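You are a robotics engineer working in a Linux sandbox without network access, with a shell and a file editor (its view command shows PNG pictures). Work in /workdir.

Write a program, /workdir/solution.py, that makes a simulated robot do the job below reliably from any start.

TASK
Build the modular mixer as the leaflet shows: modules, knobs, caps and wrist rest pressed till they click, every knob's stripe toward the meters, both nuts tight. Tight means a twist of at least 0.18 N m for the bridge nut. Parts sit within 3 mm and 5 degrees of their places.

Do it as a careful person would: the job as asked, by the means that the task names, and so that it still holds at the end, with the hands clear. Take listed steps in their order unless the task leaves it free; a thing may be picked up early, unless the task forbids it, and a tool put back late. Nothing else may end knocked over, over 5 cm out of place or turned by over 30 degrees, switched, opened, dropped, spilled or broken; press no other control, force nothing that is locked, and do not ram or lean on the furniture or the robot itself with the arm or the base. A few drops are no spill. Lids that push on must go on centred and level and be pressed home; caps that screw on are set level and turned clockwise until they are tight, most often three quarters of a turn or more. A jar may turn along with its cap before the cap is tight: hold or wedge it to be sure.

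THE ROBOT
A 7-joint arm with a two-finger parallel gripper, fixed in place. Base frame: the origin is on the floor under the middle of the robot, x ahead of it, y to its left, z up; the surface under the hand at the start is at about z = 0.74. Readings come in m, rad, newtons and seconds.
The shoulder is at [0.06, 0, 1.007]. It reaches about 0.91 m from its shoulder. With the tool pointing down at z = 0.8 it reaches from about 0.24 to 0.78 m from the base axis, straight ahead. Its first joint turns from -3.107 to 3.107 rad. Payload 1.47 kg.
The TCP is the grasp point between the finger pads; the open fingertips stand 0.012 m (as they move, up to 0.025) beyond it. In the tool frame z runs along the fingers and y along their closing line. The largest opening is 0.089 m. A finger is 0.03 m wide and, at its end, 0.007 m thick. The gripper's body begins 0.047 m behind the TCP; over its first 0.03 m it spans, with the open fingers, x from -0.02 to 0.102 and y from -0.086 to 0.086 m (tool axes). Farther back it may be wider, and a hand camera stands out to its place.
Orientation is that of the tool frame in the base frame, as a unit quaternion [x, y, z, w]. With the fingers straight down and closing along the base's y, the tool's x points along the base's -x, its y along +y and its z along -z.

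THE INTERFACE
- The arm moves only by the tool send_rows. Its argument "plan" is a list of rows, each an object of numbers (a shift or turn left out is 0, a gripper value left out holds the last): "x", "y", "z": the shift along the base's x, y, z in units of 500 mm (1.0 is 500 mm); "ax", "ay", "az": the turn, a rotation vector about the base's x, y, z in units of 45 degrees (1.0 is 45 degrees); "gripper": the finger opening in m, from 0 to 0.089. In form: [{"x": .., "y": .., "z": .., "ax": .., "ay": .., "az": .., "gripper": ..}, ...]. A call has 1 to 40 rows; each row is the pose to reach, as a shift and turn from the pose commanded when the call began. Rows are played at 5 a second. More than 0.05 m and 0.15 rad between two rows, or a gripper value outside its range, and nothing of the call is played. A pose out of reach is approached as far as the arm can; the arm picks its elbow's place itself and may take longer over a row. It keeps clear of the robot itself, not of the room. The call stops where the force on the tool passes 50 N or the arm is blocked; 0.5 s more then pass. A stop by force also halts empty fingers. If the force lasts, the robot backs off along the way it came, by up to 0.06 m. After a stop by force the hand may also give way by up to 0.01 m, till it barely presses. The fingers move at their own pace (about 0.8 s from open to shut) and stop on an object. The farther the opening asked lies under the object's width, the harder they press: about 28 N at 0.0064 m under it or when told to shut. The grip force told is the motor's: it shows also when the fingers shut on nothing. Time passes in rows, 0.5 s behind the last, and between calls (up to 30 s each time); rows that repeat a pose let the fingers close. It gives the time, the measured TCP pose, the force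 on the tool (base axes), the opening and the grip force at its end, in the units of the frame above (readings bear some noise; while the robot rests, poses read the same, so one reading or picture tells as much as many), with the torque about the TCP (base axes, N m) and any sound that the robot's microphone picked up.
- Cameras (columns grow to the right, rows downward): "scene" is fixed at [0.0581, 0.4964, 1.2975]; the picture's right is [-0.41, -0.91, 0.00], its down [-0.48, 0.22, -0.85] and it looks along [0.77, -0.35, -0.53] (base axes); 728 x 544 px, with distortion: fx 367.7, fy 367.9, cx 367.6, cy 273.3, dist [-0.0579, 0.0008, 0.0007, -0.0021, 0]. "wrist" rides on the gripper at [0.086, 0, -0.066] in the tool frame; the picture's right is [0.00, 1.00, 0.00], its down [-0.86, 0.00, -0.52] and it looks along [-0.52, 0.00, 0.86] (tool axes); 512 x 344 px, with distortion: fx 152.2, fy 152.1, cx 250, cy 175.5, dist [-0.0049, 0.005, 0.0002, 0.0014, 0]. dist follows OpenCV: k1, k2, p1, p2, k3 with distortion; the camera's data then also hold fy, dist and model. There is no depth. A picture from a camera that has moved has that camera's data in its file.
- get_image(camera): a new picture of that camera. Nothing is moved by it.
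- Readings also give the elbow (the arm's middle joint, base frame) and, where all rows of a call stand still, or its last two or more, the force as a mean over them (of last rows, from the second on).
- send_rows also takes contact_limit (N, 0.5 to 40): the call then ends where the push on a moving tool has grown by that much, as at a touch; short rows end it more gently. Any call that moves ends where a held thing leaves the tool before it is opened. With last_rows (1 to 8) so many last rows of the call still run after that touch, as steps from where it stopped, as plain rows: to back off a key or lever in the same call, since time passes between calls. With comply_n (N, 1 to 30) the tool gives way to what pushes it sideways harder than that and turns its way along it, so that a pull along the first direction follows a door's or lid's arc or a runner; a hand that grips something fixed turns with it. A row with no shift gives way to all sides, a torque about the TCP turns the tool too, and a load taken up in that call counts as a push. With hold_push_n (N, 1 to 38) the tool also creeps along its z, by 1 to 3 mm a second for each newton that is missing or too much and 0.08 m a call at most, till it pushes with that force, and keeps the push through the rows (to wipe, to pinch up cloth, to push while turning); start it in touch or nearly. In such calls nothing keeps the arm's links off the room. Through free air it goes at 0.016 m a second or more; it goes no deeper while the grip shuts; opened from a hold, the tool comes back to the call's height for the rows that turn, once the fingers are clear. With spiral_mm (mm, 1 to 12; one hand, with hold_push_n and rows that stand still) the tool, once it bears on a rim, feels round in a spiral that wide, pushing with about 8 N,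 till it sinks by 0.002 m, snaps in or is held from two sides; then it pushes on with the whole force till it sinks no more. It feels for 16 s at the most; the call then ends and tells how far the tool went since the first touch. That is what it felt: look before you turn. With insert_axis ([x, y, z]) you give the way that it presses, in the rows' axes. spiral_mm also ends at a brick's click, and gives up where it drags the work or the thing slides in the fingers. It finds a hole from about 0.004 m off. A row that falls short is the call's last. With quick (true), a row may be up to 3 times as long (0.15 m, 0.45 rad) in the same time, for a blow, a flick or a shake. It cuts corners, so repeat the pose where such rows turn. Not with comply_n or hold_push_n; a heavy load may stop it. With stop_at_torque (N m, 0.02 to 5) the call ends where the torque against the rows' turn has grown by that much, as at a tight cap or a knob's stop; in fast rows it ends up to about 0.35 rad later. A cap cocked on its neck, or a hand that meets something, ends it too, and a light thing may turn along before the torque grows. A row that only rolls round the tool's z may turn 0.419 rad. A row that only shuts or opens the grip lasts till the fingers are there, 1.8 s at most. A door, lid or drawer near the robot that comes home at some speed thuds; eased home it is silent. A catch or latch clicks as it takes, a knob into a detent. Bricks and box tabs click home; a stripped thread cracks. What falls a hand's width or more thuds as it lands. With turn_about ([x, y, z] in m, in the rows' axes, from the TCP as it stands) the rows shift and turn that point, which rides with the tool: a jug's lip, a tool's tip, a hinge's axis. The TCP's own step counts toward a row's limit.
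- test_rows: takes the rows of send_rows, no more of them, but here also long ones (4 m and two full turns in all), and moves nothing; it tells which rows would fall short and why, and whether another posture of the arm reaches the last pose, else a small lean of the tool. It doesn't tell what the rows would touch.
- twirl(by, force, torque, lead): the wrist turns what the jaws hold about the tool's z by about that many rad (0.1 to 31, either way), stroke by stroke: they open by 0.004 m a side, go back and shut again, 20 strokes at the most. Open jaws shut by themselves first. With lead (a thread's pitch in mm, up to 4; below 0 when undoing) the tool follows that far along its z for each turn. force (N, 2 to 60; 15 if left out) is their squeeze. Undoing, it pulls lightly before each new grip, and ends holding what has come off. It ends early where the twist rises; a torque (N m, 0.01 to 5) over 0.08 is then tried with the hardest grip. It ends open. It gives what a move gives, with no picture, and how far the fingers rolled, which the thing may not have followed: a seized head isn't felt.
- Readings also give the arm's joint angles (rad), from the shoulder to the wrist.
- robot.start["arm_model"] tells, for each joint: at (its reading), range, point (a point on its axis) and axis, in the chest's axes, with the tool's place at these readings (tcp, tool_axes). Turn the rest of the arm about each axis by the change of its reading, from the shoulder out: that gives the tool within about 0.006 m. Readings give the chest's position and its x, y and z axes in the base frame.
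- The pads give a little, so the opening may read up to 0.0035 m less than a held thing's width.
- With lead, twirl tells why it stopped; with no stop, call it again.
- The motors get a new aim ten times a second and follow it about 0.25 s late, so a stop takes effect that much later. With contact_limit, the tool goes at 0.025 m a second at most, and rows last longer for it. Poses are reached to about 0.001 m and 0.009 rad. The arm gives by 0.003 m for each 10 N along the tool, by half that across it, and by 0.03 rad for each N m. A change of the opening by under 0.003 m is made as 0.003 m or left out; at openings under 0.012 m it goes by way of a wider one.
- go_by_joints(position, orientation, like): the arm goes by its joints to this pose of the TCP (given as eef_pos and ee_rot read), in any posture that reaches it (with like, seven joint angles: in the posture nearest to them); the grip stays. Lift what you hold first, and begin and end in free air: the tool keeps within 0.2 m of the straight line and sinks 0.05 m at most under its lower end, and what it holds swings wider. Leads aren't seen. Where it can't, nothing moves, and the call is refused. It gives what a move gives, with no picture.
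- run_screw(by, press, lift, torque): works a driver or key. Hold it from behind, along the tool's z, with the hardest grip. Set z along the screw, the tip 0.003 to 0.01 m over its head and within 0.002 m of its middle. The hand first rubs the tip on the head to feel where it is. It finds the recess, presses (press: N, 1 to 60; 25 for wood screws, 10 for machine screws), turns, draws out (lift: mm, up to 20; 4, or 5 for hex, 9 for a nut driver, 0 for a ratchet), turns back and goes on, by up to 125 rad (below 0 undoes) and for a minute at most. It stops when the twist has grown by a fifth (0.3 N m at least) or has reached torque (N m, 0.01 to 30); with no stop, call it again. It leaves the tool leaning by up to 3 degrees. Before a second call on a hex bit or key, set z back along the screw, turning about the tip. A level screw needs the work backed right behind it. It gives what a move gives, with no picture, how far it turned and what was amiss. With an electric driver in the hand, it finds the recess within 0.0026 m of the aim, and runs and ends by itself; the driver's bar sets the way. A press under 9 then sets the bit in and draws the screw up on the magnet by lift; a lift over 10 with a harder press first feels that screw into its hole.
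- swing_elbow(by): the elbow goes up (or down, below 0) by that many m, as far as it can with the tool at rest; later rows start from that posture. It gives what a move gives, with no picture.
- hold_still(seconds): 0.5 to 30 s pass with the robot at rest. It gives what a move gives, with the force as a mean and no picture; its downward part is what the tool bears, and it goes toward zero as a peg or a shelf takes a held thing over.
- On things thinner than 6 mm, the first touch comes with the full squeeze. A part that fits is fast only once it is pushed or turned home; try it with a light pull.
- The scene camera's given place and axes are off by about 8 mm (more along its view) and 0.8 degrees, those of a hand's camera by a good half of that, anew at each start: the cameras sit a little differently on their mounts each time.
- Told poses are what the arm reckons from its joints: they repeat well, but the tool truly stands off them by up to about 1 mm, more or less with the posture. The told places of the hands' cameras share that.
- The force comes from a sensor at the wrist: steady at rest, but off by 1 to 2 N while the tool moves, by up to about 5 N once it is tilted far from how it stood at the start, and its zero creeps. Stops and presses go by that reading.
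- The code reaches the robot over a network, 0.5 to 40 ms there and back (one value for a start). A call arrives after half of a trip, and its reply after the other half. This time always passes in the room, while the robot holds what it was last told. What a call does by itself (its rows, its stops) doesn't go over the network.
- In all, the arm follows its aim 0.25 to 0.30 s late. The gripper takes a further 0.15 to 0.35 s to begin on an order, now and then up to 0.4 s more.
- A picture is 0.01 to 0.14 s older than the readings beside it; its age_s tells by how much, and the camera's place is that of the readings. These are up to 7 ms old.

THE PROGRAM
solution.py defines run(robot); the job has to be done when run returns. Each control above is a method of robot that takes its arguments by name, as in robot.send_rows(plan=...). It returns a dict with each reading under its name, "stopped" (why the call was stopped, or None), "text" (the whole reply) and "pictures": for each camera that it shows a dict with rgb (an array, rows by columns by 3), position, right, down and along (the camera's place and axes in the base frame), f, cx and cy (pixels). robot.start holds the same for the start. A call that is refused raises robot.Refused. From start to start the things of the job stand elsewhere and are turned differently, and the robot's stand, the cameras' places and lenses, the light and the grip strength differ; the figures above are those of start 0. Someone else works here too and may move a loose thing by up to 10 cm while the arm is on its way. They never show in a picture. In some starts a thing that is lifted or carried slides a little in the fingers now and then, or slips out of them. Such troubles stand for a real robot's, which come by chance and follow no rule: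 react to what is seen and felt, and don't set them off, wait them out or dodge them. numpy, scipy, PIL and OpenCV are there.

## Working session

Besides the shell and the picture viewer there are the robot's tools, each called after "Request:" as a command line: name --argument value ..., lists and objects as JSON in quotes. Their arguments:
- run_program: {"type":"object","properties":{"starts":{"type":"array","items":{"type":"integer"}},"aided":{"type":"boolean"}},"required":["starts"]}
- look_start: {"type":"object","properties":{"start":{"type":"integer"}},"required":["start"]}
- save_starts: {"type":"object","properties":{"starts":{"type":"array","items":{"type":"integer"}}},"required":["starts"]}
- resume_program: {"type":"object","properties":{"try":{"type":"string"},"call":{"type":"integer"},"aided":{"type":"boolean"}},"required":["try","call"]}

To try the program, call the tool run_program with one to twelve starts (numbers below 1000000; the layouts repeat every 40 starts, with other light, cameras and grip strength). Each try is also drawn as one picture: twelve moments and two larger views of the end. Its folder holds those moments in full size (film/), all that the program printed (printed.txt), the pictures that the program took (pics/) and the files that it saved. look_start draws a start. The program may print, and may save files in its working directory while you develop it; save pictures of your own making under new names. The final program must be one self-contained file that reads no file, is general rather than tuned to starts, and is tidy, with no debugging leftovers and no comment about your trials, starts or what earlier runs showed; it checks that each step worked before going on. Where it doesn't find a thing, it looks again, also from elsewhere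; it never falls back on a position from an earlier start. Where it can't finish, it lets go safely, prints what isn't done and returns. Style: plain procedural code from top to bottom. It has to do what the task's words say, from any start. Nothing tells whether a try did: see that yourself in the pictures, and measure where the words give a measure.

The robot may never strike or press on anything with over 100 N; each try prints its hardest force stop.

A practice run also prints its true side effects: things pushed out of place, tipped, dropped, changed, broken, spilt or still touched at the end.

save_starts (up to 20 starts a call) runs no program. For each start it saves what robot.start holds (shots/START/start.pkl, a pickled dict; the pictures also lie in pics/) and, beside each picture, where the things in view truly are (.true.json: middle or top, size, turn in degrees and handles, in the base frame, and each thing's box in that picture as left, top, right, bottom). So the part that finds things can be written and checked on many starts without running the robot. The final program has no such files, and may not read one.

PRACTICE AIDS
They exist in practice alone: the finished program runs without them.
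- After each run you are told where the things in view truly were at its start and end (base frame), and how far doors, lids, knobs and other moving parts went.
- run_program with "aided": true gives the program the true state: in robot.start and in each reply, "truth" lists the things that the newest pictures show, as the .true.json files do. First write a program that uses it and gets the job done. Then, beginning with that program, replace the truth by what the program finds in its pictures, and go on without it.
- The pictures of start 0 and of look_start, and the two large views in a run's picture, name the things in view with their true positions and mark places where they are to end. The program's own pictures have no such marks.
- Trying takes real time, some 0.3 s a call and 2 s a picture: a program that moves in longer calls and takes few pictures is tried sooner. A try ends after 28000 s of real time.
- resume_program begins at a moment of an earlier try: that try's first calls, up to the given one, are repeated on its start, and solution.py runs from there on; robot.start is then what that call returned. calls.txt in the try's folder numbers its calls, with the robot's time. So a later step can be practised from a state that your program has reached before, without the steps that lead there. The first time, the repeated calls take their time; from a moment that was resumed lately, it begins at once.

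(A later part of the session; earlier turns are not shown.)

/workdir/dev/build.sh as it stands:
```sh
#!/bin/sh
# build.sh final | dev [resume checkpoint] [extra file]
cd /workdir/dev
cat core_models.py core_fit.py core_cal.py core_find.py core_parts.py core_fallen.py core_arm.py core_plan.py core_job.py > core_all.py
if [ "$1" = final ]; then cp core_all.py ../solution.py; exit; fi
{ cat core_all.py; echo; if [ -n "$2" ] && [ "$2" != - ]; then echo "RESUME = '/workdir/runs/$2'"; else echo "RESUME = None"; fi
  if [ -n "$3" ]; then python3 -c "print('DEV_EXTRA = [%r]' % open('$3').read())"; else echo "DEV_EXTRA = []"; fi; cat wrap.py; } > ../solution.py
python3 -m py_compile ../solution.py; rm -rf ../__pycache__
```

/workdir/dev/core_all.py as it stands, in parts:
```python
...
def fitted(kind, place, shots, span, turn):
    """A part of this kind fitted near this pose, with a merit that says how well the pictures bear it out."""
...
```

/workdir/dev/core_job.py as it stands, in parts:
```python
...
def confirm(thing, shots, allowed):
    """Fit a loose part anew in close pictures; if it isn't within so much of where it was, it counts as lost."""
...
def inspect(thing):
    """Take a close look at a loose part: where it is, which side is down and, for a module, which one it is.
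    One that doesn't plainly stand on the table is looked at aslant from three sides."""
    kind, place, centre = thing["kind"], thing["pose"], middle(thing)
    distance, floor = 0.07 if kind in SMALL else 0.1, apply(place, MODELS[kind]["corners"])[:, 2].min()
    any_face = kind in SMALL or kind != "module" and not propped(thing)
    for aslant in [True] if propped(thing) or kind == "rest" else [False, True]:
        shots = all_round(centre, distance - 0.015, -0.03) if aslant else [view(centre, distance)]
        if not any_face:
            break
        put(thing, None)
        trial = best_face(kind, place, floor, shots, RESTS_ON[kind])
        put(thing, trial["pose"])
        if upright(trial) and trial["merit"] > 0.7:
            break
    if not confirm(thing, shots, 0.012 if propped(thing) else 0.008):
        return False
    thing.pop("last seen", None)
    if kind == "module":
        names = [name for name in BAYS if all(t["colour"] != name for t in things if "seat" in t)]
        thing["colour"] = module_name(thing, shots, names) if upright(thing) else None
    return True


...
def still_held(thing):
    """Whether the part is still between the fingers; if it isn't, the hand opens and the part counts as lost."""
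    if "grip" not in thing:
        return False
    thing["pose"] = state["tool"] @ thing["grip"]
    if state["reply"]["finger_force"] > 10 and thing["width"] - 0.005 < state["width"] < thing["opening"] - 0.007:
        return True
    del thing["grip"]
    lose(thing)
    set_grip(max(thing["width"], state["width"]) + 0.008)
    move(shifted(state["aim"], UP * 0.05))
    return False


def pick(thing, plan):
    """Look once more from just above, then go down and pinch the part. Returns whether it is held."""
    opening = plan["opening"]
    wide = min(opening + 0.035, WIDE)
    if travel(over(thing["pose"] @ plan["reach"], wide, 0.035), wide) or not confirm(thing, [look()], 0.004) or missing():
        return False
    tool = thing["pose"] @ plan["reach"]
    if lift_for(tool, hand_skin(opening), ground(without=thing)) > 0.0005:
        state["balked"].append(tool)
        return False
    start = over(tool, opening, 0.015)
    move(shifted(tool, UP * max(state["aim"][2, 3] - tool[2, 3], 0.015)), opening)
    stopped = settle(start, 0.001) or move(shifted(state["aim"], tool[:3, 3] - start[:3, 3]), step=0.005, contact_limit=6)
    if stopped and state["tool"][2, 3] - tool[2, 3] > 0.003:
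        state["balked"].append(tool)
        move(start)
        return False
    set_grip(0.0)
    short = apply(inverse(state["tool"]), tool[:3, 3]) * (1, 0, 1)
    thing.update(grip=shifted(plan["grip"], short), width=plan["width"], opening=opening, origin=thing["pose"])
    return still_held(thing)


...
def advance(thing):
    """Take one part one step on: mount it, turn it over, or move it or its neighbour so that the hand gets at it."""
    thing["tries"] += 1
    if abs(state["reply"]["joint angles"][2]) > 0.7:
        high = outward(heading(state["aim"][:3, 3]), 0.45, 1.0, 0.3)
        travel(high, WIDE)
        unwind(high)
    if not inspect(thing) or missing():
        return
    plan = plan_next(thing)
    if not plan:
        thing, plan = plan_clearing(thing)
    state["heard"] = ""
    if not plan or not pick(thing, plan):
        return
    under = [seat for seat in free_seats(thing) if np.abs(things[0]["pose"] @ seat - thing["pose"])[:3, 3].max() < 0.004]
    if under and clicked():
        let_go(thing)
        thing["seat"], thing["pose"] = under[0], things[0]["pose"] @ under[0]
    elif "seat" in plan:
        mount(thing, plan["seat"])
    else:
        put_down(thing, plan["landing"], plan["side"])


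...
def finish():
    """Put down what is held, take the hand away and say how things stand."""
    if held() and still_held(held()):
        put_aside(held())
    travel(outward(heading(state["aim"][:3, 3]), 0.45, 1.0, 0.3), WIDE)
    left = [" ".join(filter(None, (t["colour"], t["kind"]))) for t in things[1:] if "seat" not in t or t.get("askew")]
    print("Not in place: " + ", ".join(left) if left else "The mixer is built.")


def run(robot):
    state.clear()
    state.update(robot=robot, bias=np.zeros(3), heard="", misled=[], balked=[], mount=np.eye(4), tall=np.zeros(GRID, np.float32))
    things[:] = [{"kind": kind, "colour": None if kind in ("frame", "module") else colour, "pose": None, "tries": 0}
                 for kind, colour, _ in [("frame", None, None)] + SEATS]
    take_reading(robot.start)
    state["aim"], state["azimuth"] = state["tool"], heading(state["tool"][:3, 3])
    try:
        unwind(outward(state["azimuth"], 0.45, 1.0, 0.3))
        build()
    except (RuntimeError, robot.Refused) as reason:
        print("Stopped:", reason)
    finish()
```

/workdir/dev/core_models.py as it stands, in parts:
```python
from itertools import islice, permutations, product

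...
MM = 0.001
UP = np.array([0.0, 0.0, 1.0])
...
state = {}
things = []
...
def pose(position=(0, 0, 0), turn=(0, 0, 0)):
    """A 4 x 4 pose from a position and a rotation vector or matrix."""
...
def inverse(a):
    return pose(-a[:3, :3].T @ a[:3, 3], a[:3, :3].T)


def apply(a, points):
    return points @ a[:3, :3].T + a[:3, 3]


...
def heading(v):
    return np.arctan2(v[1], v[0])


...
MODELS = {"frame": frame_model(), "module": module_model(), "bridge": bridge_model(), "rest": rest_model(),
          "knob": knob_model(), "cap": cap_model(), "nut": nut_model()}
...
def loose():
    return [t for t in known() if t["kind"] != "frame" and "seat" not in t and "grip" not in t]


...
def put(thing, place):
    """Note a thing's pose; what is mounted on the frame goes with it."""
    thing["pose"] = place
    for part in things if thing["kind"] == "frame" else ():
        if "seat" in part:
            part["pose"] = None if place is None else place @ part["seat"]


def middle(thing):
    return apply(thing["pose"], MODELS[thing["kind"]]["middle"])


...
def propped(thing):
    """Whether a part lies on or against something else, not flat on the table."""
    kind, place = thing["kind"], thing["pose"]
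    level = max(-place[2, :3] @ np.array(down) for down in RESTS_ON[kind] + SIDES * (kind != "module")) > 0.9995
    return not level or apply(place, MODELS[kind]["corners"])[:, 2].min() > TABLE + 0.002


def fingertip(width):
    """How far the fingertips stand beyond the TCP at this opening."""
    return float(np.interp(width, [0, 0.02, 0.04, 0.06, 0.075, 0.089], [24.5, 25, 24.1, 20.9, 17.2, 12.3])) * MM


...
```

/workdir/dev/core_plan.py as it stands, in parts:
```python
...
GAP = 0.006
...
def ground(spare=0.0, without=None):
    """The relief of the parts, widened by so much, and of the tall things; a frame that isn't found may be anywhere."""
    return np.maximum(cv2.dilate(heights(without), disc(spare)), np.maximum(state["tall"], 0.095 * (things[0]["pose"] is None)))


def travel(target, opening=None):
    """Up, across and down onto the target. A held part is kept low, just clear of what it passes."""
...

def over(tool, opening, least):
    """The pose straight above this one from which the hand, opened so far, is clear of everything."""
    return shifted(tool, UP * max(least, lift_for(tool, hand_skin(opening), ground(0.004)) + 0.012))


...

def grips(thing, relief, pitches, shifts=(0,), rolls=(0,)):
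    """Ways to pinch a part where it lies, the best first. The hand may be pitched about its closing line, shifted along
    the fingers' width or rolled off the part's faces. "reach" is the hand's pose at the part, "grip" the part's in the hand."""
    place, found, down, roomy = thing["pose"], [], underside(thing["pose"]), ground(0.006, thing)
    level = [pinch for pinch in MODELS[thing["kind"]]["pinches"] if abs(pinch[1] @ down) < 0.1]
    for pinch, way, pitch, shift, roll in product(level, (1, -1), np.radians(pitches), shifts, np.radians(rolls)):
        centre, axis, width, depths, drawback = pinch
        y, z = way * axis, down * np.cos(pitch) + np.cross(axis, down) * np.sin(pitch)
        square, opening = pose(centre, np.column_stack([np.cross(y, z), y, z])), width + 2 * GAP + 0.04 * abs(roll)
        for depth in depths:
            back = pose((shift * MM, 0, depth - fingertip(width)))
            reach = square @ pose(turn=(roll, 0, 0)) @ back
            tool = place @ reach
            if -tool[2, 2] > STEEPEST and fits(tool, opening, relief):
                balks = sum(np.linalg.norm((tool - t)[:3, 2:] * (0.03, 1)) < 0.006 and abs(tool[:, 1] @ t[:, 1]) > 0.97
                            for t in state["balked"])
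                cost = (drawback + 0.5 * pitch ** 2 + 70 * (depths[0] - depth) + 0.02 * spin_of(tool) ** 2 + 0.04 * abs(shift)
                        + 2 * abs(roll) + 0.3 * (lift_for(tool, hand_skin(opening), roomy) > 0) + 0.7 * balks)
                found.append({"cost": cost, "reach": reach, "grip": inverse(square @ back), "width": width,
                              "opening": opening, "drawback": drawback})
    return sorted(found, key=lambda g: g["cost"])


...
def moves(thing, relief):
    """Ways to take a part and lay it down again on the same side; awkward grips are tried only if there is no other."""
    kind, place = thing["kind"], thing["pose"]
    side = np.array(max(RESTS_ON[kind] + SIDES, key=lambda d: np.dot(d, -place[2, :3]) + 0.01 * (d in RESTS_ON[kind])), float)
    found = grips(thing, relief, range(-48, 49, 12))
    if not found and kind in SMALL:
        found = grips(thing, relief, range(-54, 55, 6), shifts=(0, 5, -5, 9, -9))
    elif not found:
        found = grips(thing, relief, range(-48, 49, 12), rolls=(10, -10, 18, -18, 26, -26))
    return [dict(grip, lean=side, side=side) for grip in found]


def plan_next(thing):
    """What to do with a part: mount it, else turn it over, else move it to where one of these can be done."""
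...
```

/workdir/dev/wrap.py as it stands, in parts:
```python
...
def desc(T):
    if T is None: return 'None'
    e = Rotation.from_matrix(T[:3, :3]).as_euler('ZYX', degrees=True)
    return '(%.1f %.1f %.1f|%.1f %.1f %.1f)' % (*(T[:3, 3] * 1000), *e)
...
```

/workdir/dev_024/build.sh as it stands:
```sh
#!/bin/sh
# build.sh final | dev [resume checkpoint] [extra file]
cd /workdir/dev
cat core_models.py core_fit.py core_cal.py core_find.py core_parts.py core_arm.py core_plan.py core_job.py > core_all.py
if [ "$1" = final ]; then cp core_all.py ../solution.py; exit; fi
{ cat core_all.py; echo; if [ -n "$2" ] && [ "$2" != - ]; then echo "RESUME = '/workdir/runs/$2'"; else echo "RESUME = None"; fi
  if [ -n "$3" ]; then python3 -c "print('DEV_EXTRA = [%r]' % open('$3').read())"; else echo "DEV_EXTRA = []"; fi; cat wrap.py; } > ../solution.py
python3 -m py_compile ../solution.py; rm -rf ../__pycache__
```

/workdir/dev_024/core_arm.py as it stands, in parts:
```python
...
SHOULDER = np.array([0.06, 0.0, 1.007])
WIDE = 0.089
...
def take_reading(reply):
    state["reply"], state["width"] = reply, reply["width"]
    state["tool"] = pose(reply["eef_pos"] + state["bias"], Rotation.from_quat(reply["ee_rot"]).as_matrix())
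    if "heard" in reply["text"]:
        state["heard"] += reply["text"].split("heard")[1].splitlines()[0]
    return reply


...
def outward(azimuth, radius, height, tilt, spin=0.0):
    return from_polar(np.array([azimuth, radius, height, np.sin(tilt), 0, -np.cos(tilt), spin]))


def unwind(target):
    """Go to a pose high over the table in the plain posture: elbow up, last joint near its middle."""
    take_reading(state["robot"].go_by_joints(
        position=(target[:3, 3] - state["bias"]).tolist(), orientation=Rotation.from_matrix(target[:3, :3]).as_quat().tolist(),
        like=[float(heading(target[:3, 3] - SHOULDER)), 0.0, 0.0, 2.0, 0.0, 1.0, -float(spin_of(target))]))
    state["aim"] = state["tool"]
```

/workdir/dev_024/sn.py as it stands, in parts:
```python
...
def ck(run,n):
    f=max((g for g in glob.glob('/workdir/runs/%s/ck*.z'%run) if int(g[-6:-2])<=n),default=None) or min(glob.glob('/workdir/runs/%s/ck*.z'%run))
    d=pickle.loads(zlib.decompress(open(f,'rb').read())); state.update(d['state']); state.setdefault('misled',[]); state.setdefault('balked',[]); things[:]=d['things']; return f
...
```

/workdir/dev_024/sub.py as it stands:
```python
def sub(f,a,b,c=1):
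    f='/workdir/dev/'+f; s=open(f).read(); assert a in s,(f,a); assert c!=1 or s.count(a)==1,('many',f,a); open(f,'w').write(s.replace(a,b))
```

```bash
cd /workdir/dev; export OMP_NUM_THREADS=1; python3 - <<'EOF'
exec(open('/workdir/dev/sub.py').read())
s=open('/workdir/dev/core_arm.py').read()
a=s.index('def unwind(')
s=s[:a]+'''def unwind(azimuth):
    """Go high over the table in the plain posture, with the elbow up and the last joint near its middle."""
    for height in (1.0, 0.98, 1.03):
        target = outward(azimuth, 0.45, height, 0.3)
        with suppress(state["robot"].Refused):
            take_reading(state["robot"].go_by_joints(
                position=(target[:3, 3] - state["bias"]).tolist(),
                orientation=Rotation.from_matrix(target[:3, :3]).as_quat().tolist(),
                like=[float(heading(target[:3, 3] - SHOULDER)), 0.0, 0.0, 2.0, 0.0, 1.0, 0.0]))
            state["aim"] = state["tool"]
            return
'''
open('/workdir/dev/core_arm.py','w').write(s)
sub('core_models.py','from itertools import','from contextlib import suppress\nfrom itertools import')
sub('core_job.py','''        high = outward(heading(state["aim"][:3, 3]), 0.45, 1.0, 0.3)
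        travel(high, WIDE)
        unwind(high)
''','''        unwind(withdraw())
''')
sub('core_job.py','''    travel(outward(heading(state["aim"][:3, 3]), 0.45, 1.0, 0.3), WIDE)
''','''    withdraw()
''')
sub('core_job.py','unwind(outward(state["azimuth"], 0.45, 1.0, 0.3))','unwind(state["azimuth"])')
sub('core_plan.py','''def over(tool''','''def withdraw():
    """Take the open hand high over the table; returns its azimuth."""
    azimuth = heading(state["aim"][:3, 3])
    travel(outward(azimuth, 0.45, 1.0, 0.3), WIDE)
    return azimuth


def over(tool''')
# module direction
sub('core_job.py','''    if not confirm(thing, shots, 0.012''','''    if kind == "module":
        put(thing, None)
        put(thing, max((fitted(kind, place @ pose(turn=UP * end), shots, 0.006, 0.04) for end in (0, np.pi)), key=merit)["pose"])
    if not confirm(thing, shots, 0.012''')
# tight grips
sub('core_plan.py','def grips(thing, relief, pitches, shifts=(0,), rolls=(0,)):','def grips(thing, relief, pitches, shifts=(0,), rolls=(0,), gap=GAP):')
sub('core_plan.py','''The hand may be pitched about its closing line, shifted along
    the fingers' width or rolled off the part's faces.''','''The hand may be pitched about its closing line, shifted till
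    only the fingers' lower corners hold, or rolled off the part's faces.
   ''')
sub('core_plan.py','width + 2 * GAP + 0.04 * abs(roll)','width + 2 * gap + 0.04 * abs(roll)')
sub('core_plan.py','back = pose((shift * MM, 0, depth - fingertip(width)))','back = pose((-np.copysign(shift * MM, square[:3, 0] @ down), 0, depth - fingertip(width)))')
sub('core_plan.py','0.04 * abs(shift)','0.04 * shift')
sub('core_plan.py','''"opening": opening, "drawback": drawback})''','''"widest": width + 0.005 + 0.04 * abs(roll), "opening": opening, "drawback": drawback})''')
sub('core_plan.py','''        found = grips(thing, relief, range(-54, 55, 6), shifts=(0, 5, -5, 9, -9))
''','''        found = grips(thing, np.minimum(relief, ground(without=thing)), range(-54, 55, 9), shifts=(0, 5, 9, 13, 16), gap=0.003)
''')
sub('core_job.py','< state["width"] < thing["opening"] - 0.007:','< state["width"] < thing["widest"]:')
sub('core_job.py','width=plan["width"], opening=opening, origin','width=plan["width"], widest=plan["widest"], origin')
EOF
sh build.sh dev; sed -n '/^def grips/,/^def free_seats/p' core_plan.py; cat > q5.py <<'EOF'
exec(open('/workdir/dev/sn.py').read())
for a in sys.argv[1:]:
    run,n=a.split(':'); ck(run,int(n)); state['balked']=[]
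    for t in loose():
        if not propped(t): continue
        t0=time.time(); r=plan_next(t); print(a,t['kind'],desc(inverse(things[0]['pose'])@t['pose']),end=' ')
        if not r: print('NO PLAN'); continue
        T=t['pose']@r['reach']
        print('cost %.2f w%.0f open %.0f'%(r['cost'],r['width']*1e3,r['opening']*1e3),'tilt %.0f'%np.degrees(np.arccos(min(1,-T[2,2]))),'mid in hand',np.round(1e3*apply(r['grip'],MODELS[t['kind']]['middle']),1),'n',len(moves(t,ground())),'%.0fs'%(time.time()-t0),flush=True)
EOF
python3 q5.py 025_start213:353 025_start215:301 025_start221:315
```

```text
def grips(thing, relief, pitches, shifts=(0,), rolls=(0,), gap=GAP):
    """Ways to pinch a part where it lies, the best first. The hand may be pitched about its closing line, shifted till
    only the fingers' lower corners hold, or rolled off the part's faces.
    "reach" is the hand's pose at the part, "grip" the part's in the hand."""
    place, found, down, roomy = thing["pose"], [], underside(thing["pose"]), ground(0.006, thing)
    level = [pinch for pinch in MODELS[thing["kind"]]["pinches"] if abs(pinch[1] @ down) < 0.1]
    for pinch, way, pitch, shift, roll in product(level, (1, -1), np.radians(pitches), shifts, np.radians(rolls)):
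        centre, axis, width, depths, drawback = pinch
        y, z = way * axis, down * np.cos(pitch) + np.cross(axis, down) * np.sin(pitch)
        square, opening = pose(centre, np.column_stack([np.cross(y, z), y, z])), width + 2 * gap + 0.04 * abs(roll)
        for depth in depths:
            back = pose((-np.copysign(shift * MM, square[:3, 0] @ down), 0, depth - fingertip(width)))
            reach = square @ pose(turn=(roll, 0, 0)) @ back
            tool = place @ reach
            if -tool[2, 2] > STEEPEST and fits(tool, opening, relief):
                balks = sum(np.linalg.norm((tool - t)[:3, 2:] * (0.03, 1)) < 0.006 and abs(tool[:, 1] @ t[:, 1]) > 0.97
                            for t in state["balked"])
                cost = (drawback + 0.5 * pitch ** 2 + 70 * (depths[0] - depth) + 0.02 * spin_of(tool) ** 2 + 0.04 * shift
                        + 2 * abs(roll) + 0.3 * (lift_for(tool, hand_skin(opening), roomy) > 0) + 0.7 * balks)
                found.append({"cost": cost, "reach": reach, "grip": inverse(square @ back), "width": width,
                              "widest": width + 0.005 + 0.04 * abs(roll), "opening": opening, "drawback": drawback})
    return sorted(found, key=lambda g: g["cost"])


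def free_seats(thing):
025_start213:353 knob (44.4 2.3 44.7 | 36.9 0.0 -0.0) NO PLAN
025_start215:301 knob (37.7 5.0 53.9 | 33.3 0.1 -91.9) cost 1.41 w19 open 25 tilt 7 mid in hand [-16.   0.  20.] n 24 2s
025_start221:315 knob (37.1 12.1 44.7 | 27.4 0.0 -0.0) cost 1.20 w18 open 24 tilt 18 mid in hand [-9.  0. 27.] n 45 4s
```

```bash
cd /workdir; ls; ls dev | head -100; wc -l dev/core_*.py; cat dev/build.sh
```

```text
dev
dev_013
dev_015
dev_020
dev_024
pics
runs
shots
solution.py
start0
v
build.sh
c1.py
c2.py
c3.py
c4.py
core_all.py
core_arm.py
core_cal.py
core_fallen.py
core_find.py
core_fit.py
core_job.py
core_models.py
core_parts.py
core_plan.py
crop.py
cropat.py
d6.npy
data.py
devtools.py
e1.py
e2.py
e3.py
e4.py
e_common.py
exp_move.py
f1.py
f10.py
f11.py
f12.py
f2.py
f3.py
f4.py
f5.py
f6.py
f7.py
f8.py
f9.py
frames.pkl
g1.pkl
g1.py
g2.py
g3.py
h1.py
k1.py
k2.pkl
k2.py
k3.pkl
k3.py
k4.py
k5.py
k6.py
k7.py
k8.py
lg.sh
lib0.py
load.py
long0.pkl
long35.pkl
m1.py
m2.py
m3.py
m4.py
m5.py
m6.py
m7.py
mk.sh
mont.py
mount6.npy
mounts.pkl
n1.py
new_fallen.py
p1.py
p2.py
q1.py
q2.py
q3.py
q4.py
q5.py
rel.py
s1.py
slips.py
sm.sh
sn.py
sub.py
t1.py
t2.py
t3.py
vis.py
wrap.py
x_drop.py
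  1954 dev/core_all.py
   131 dev/core_arm.py
    17 dev/core_cal.py
   107 dev/core_fallen.py
   152 dev/core_find.py
   245 dev/core_fit.py
   485 dev/core_job.py
   305 dev/core_models.py
   293 dev/core_parts.py
   219 dev/core_plan.py
  3908 total
#!/bin/sh
# build.sh final | dev [resume checkpoint] [extra file]
cd /workdir/dev
cat core_models.py core_fit.py core_cal.py core_find.py core_parts.py core_fallen.py core_arm.py core_plan.py core_job.py > core_all.py
if [ "$1" = final ]; then cp core_all.py ../solution.py; exit; fi
{ cat core_all.py; echo; if [ -n "$2" ] && [ "$2" != - ]; then echo "RESUME = '/workdir/runs/$2'"; else echo "RESUME = None"; fi
  if [ -n "$3" ]; then python3 -c "print('DEV_EXTRA = [%r]' % open('$3').read())"; else echo "DEV_EXTRA = []"; fi; cat wrap.py; } > ../solution.py
python3 -m py_compile ../solution.py; rm -rf ../__pycache__
```

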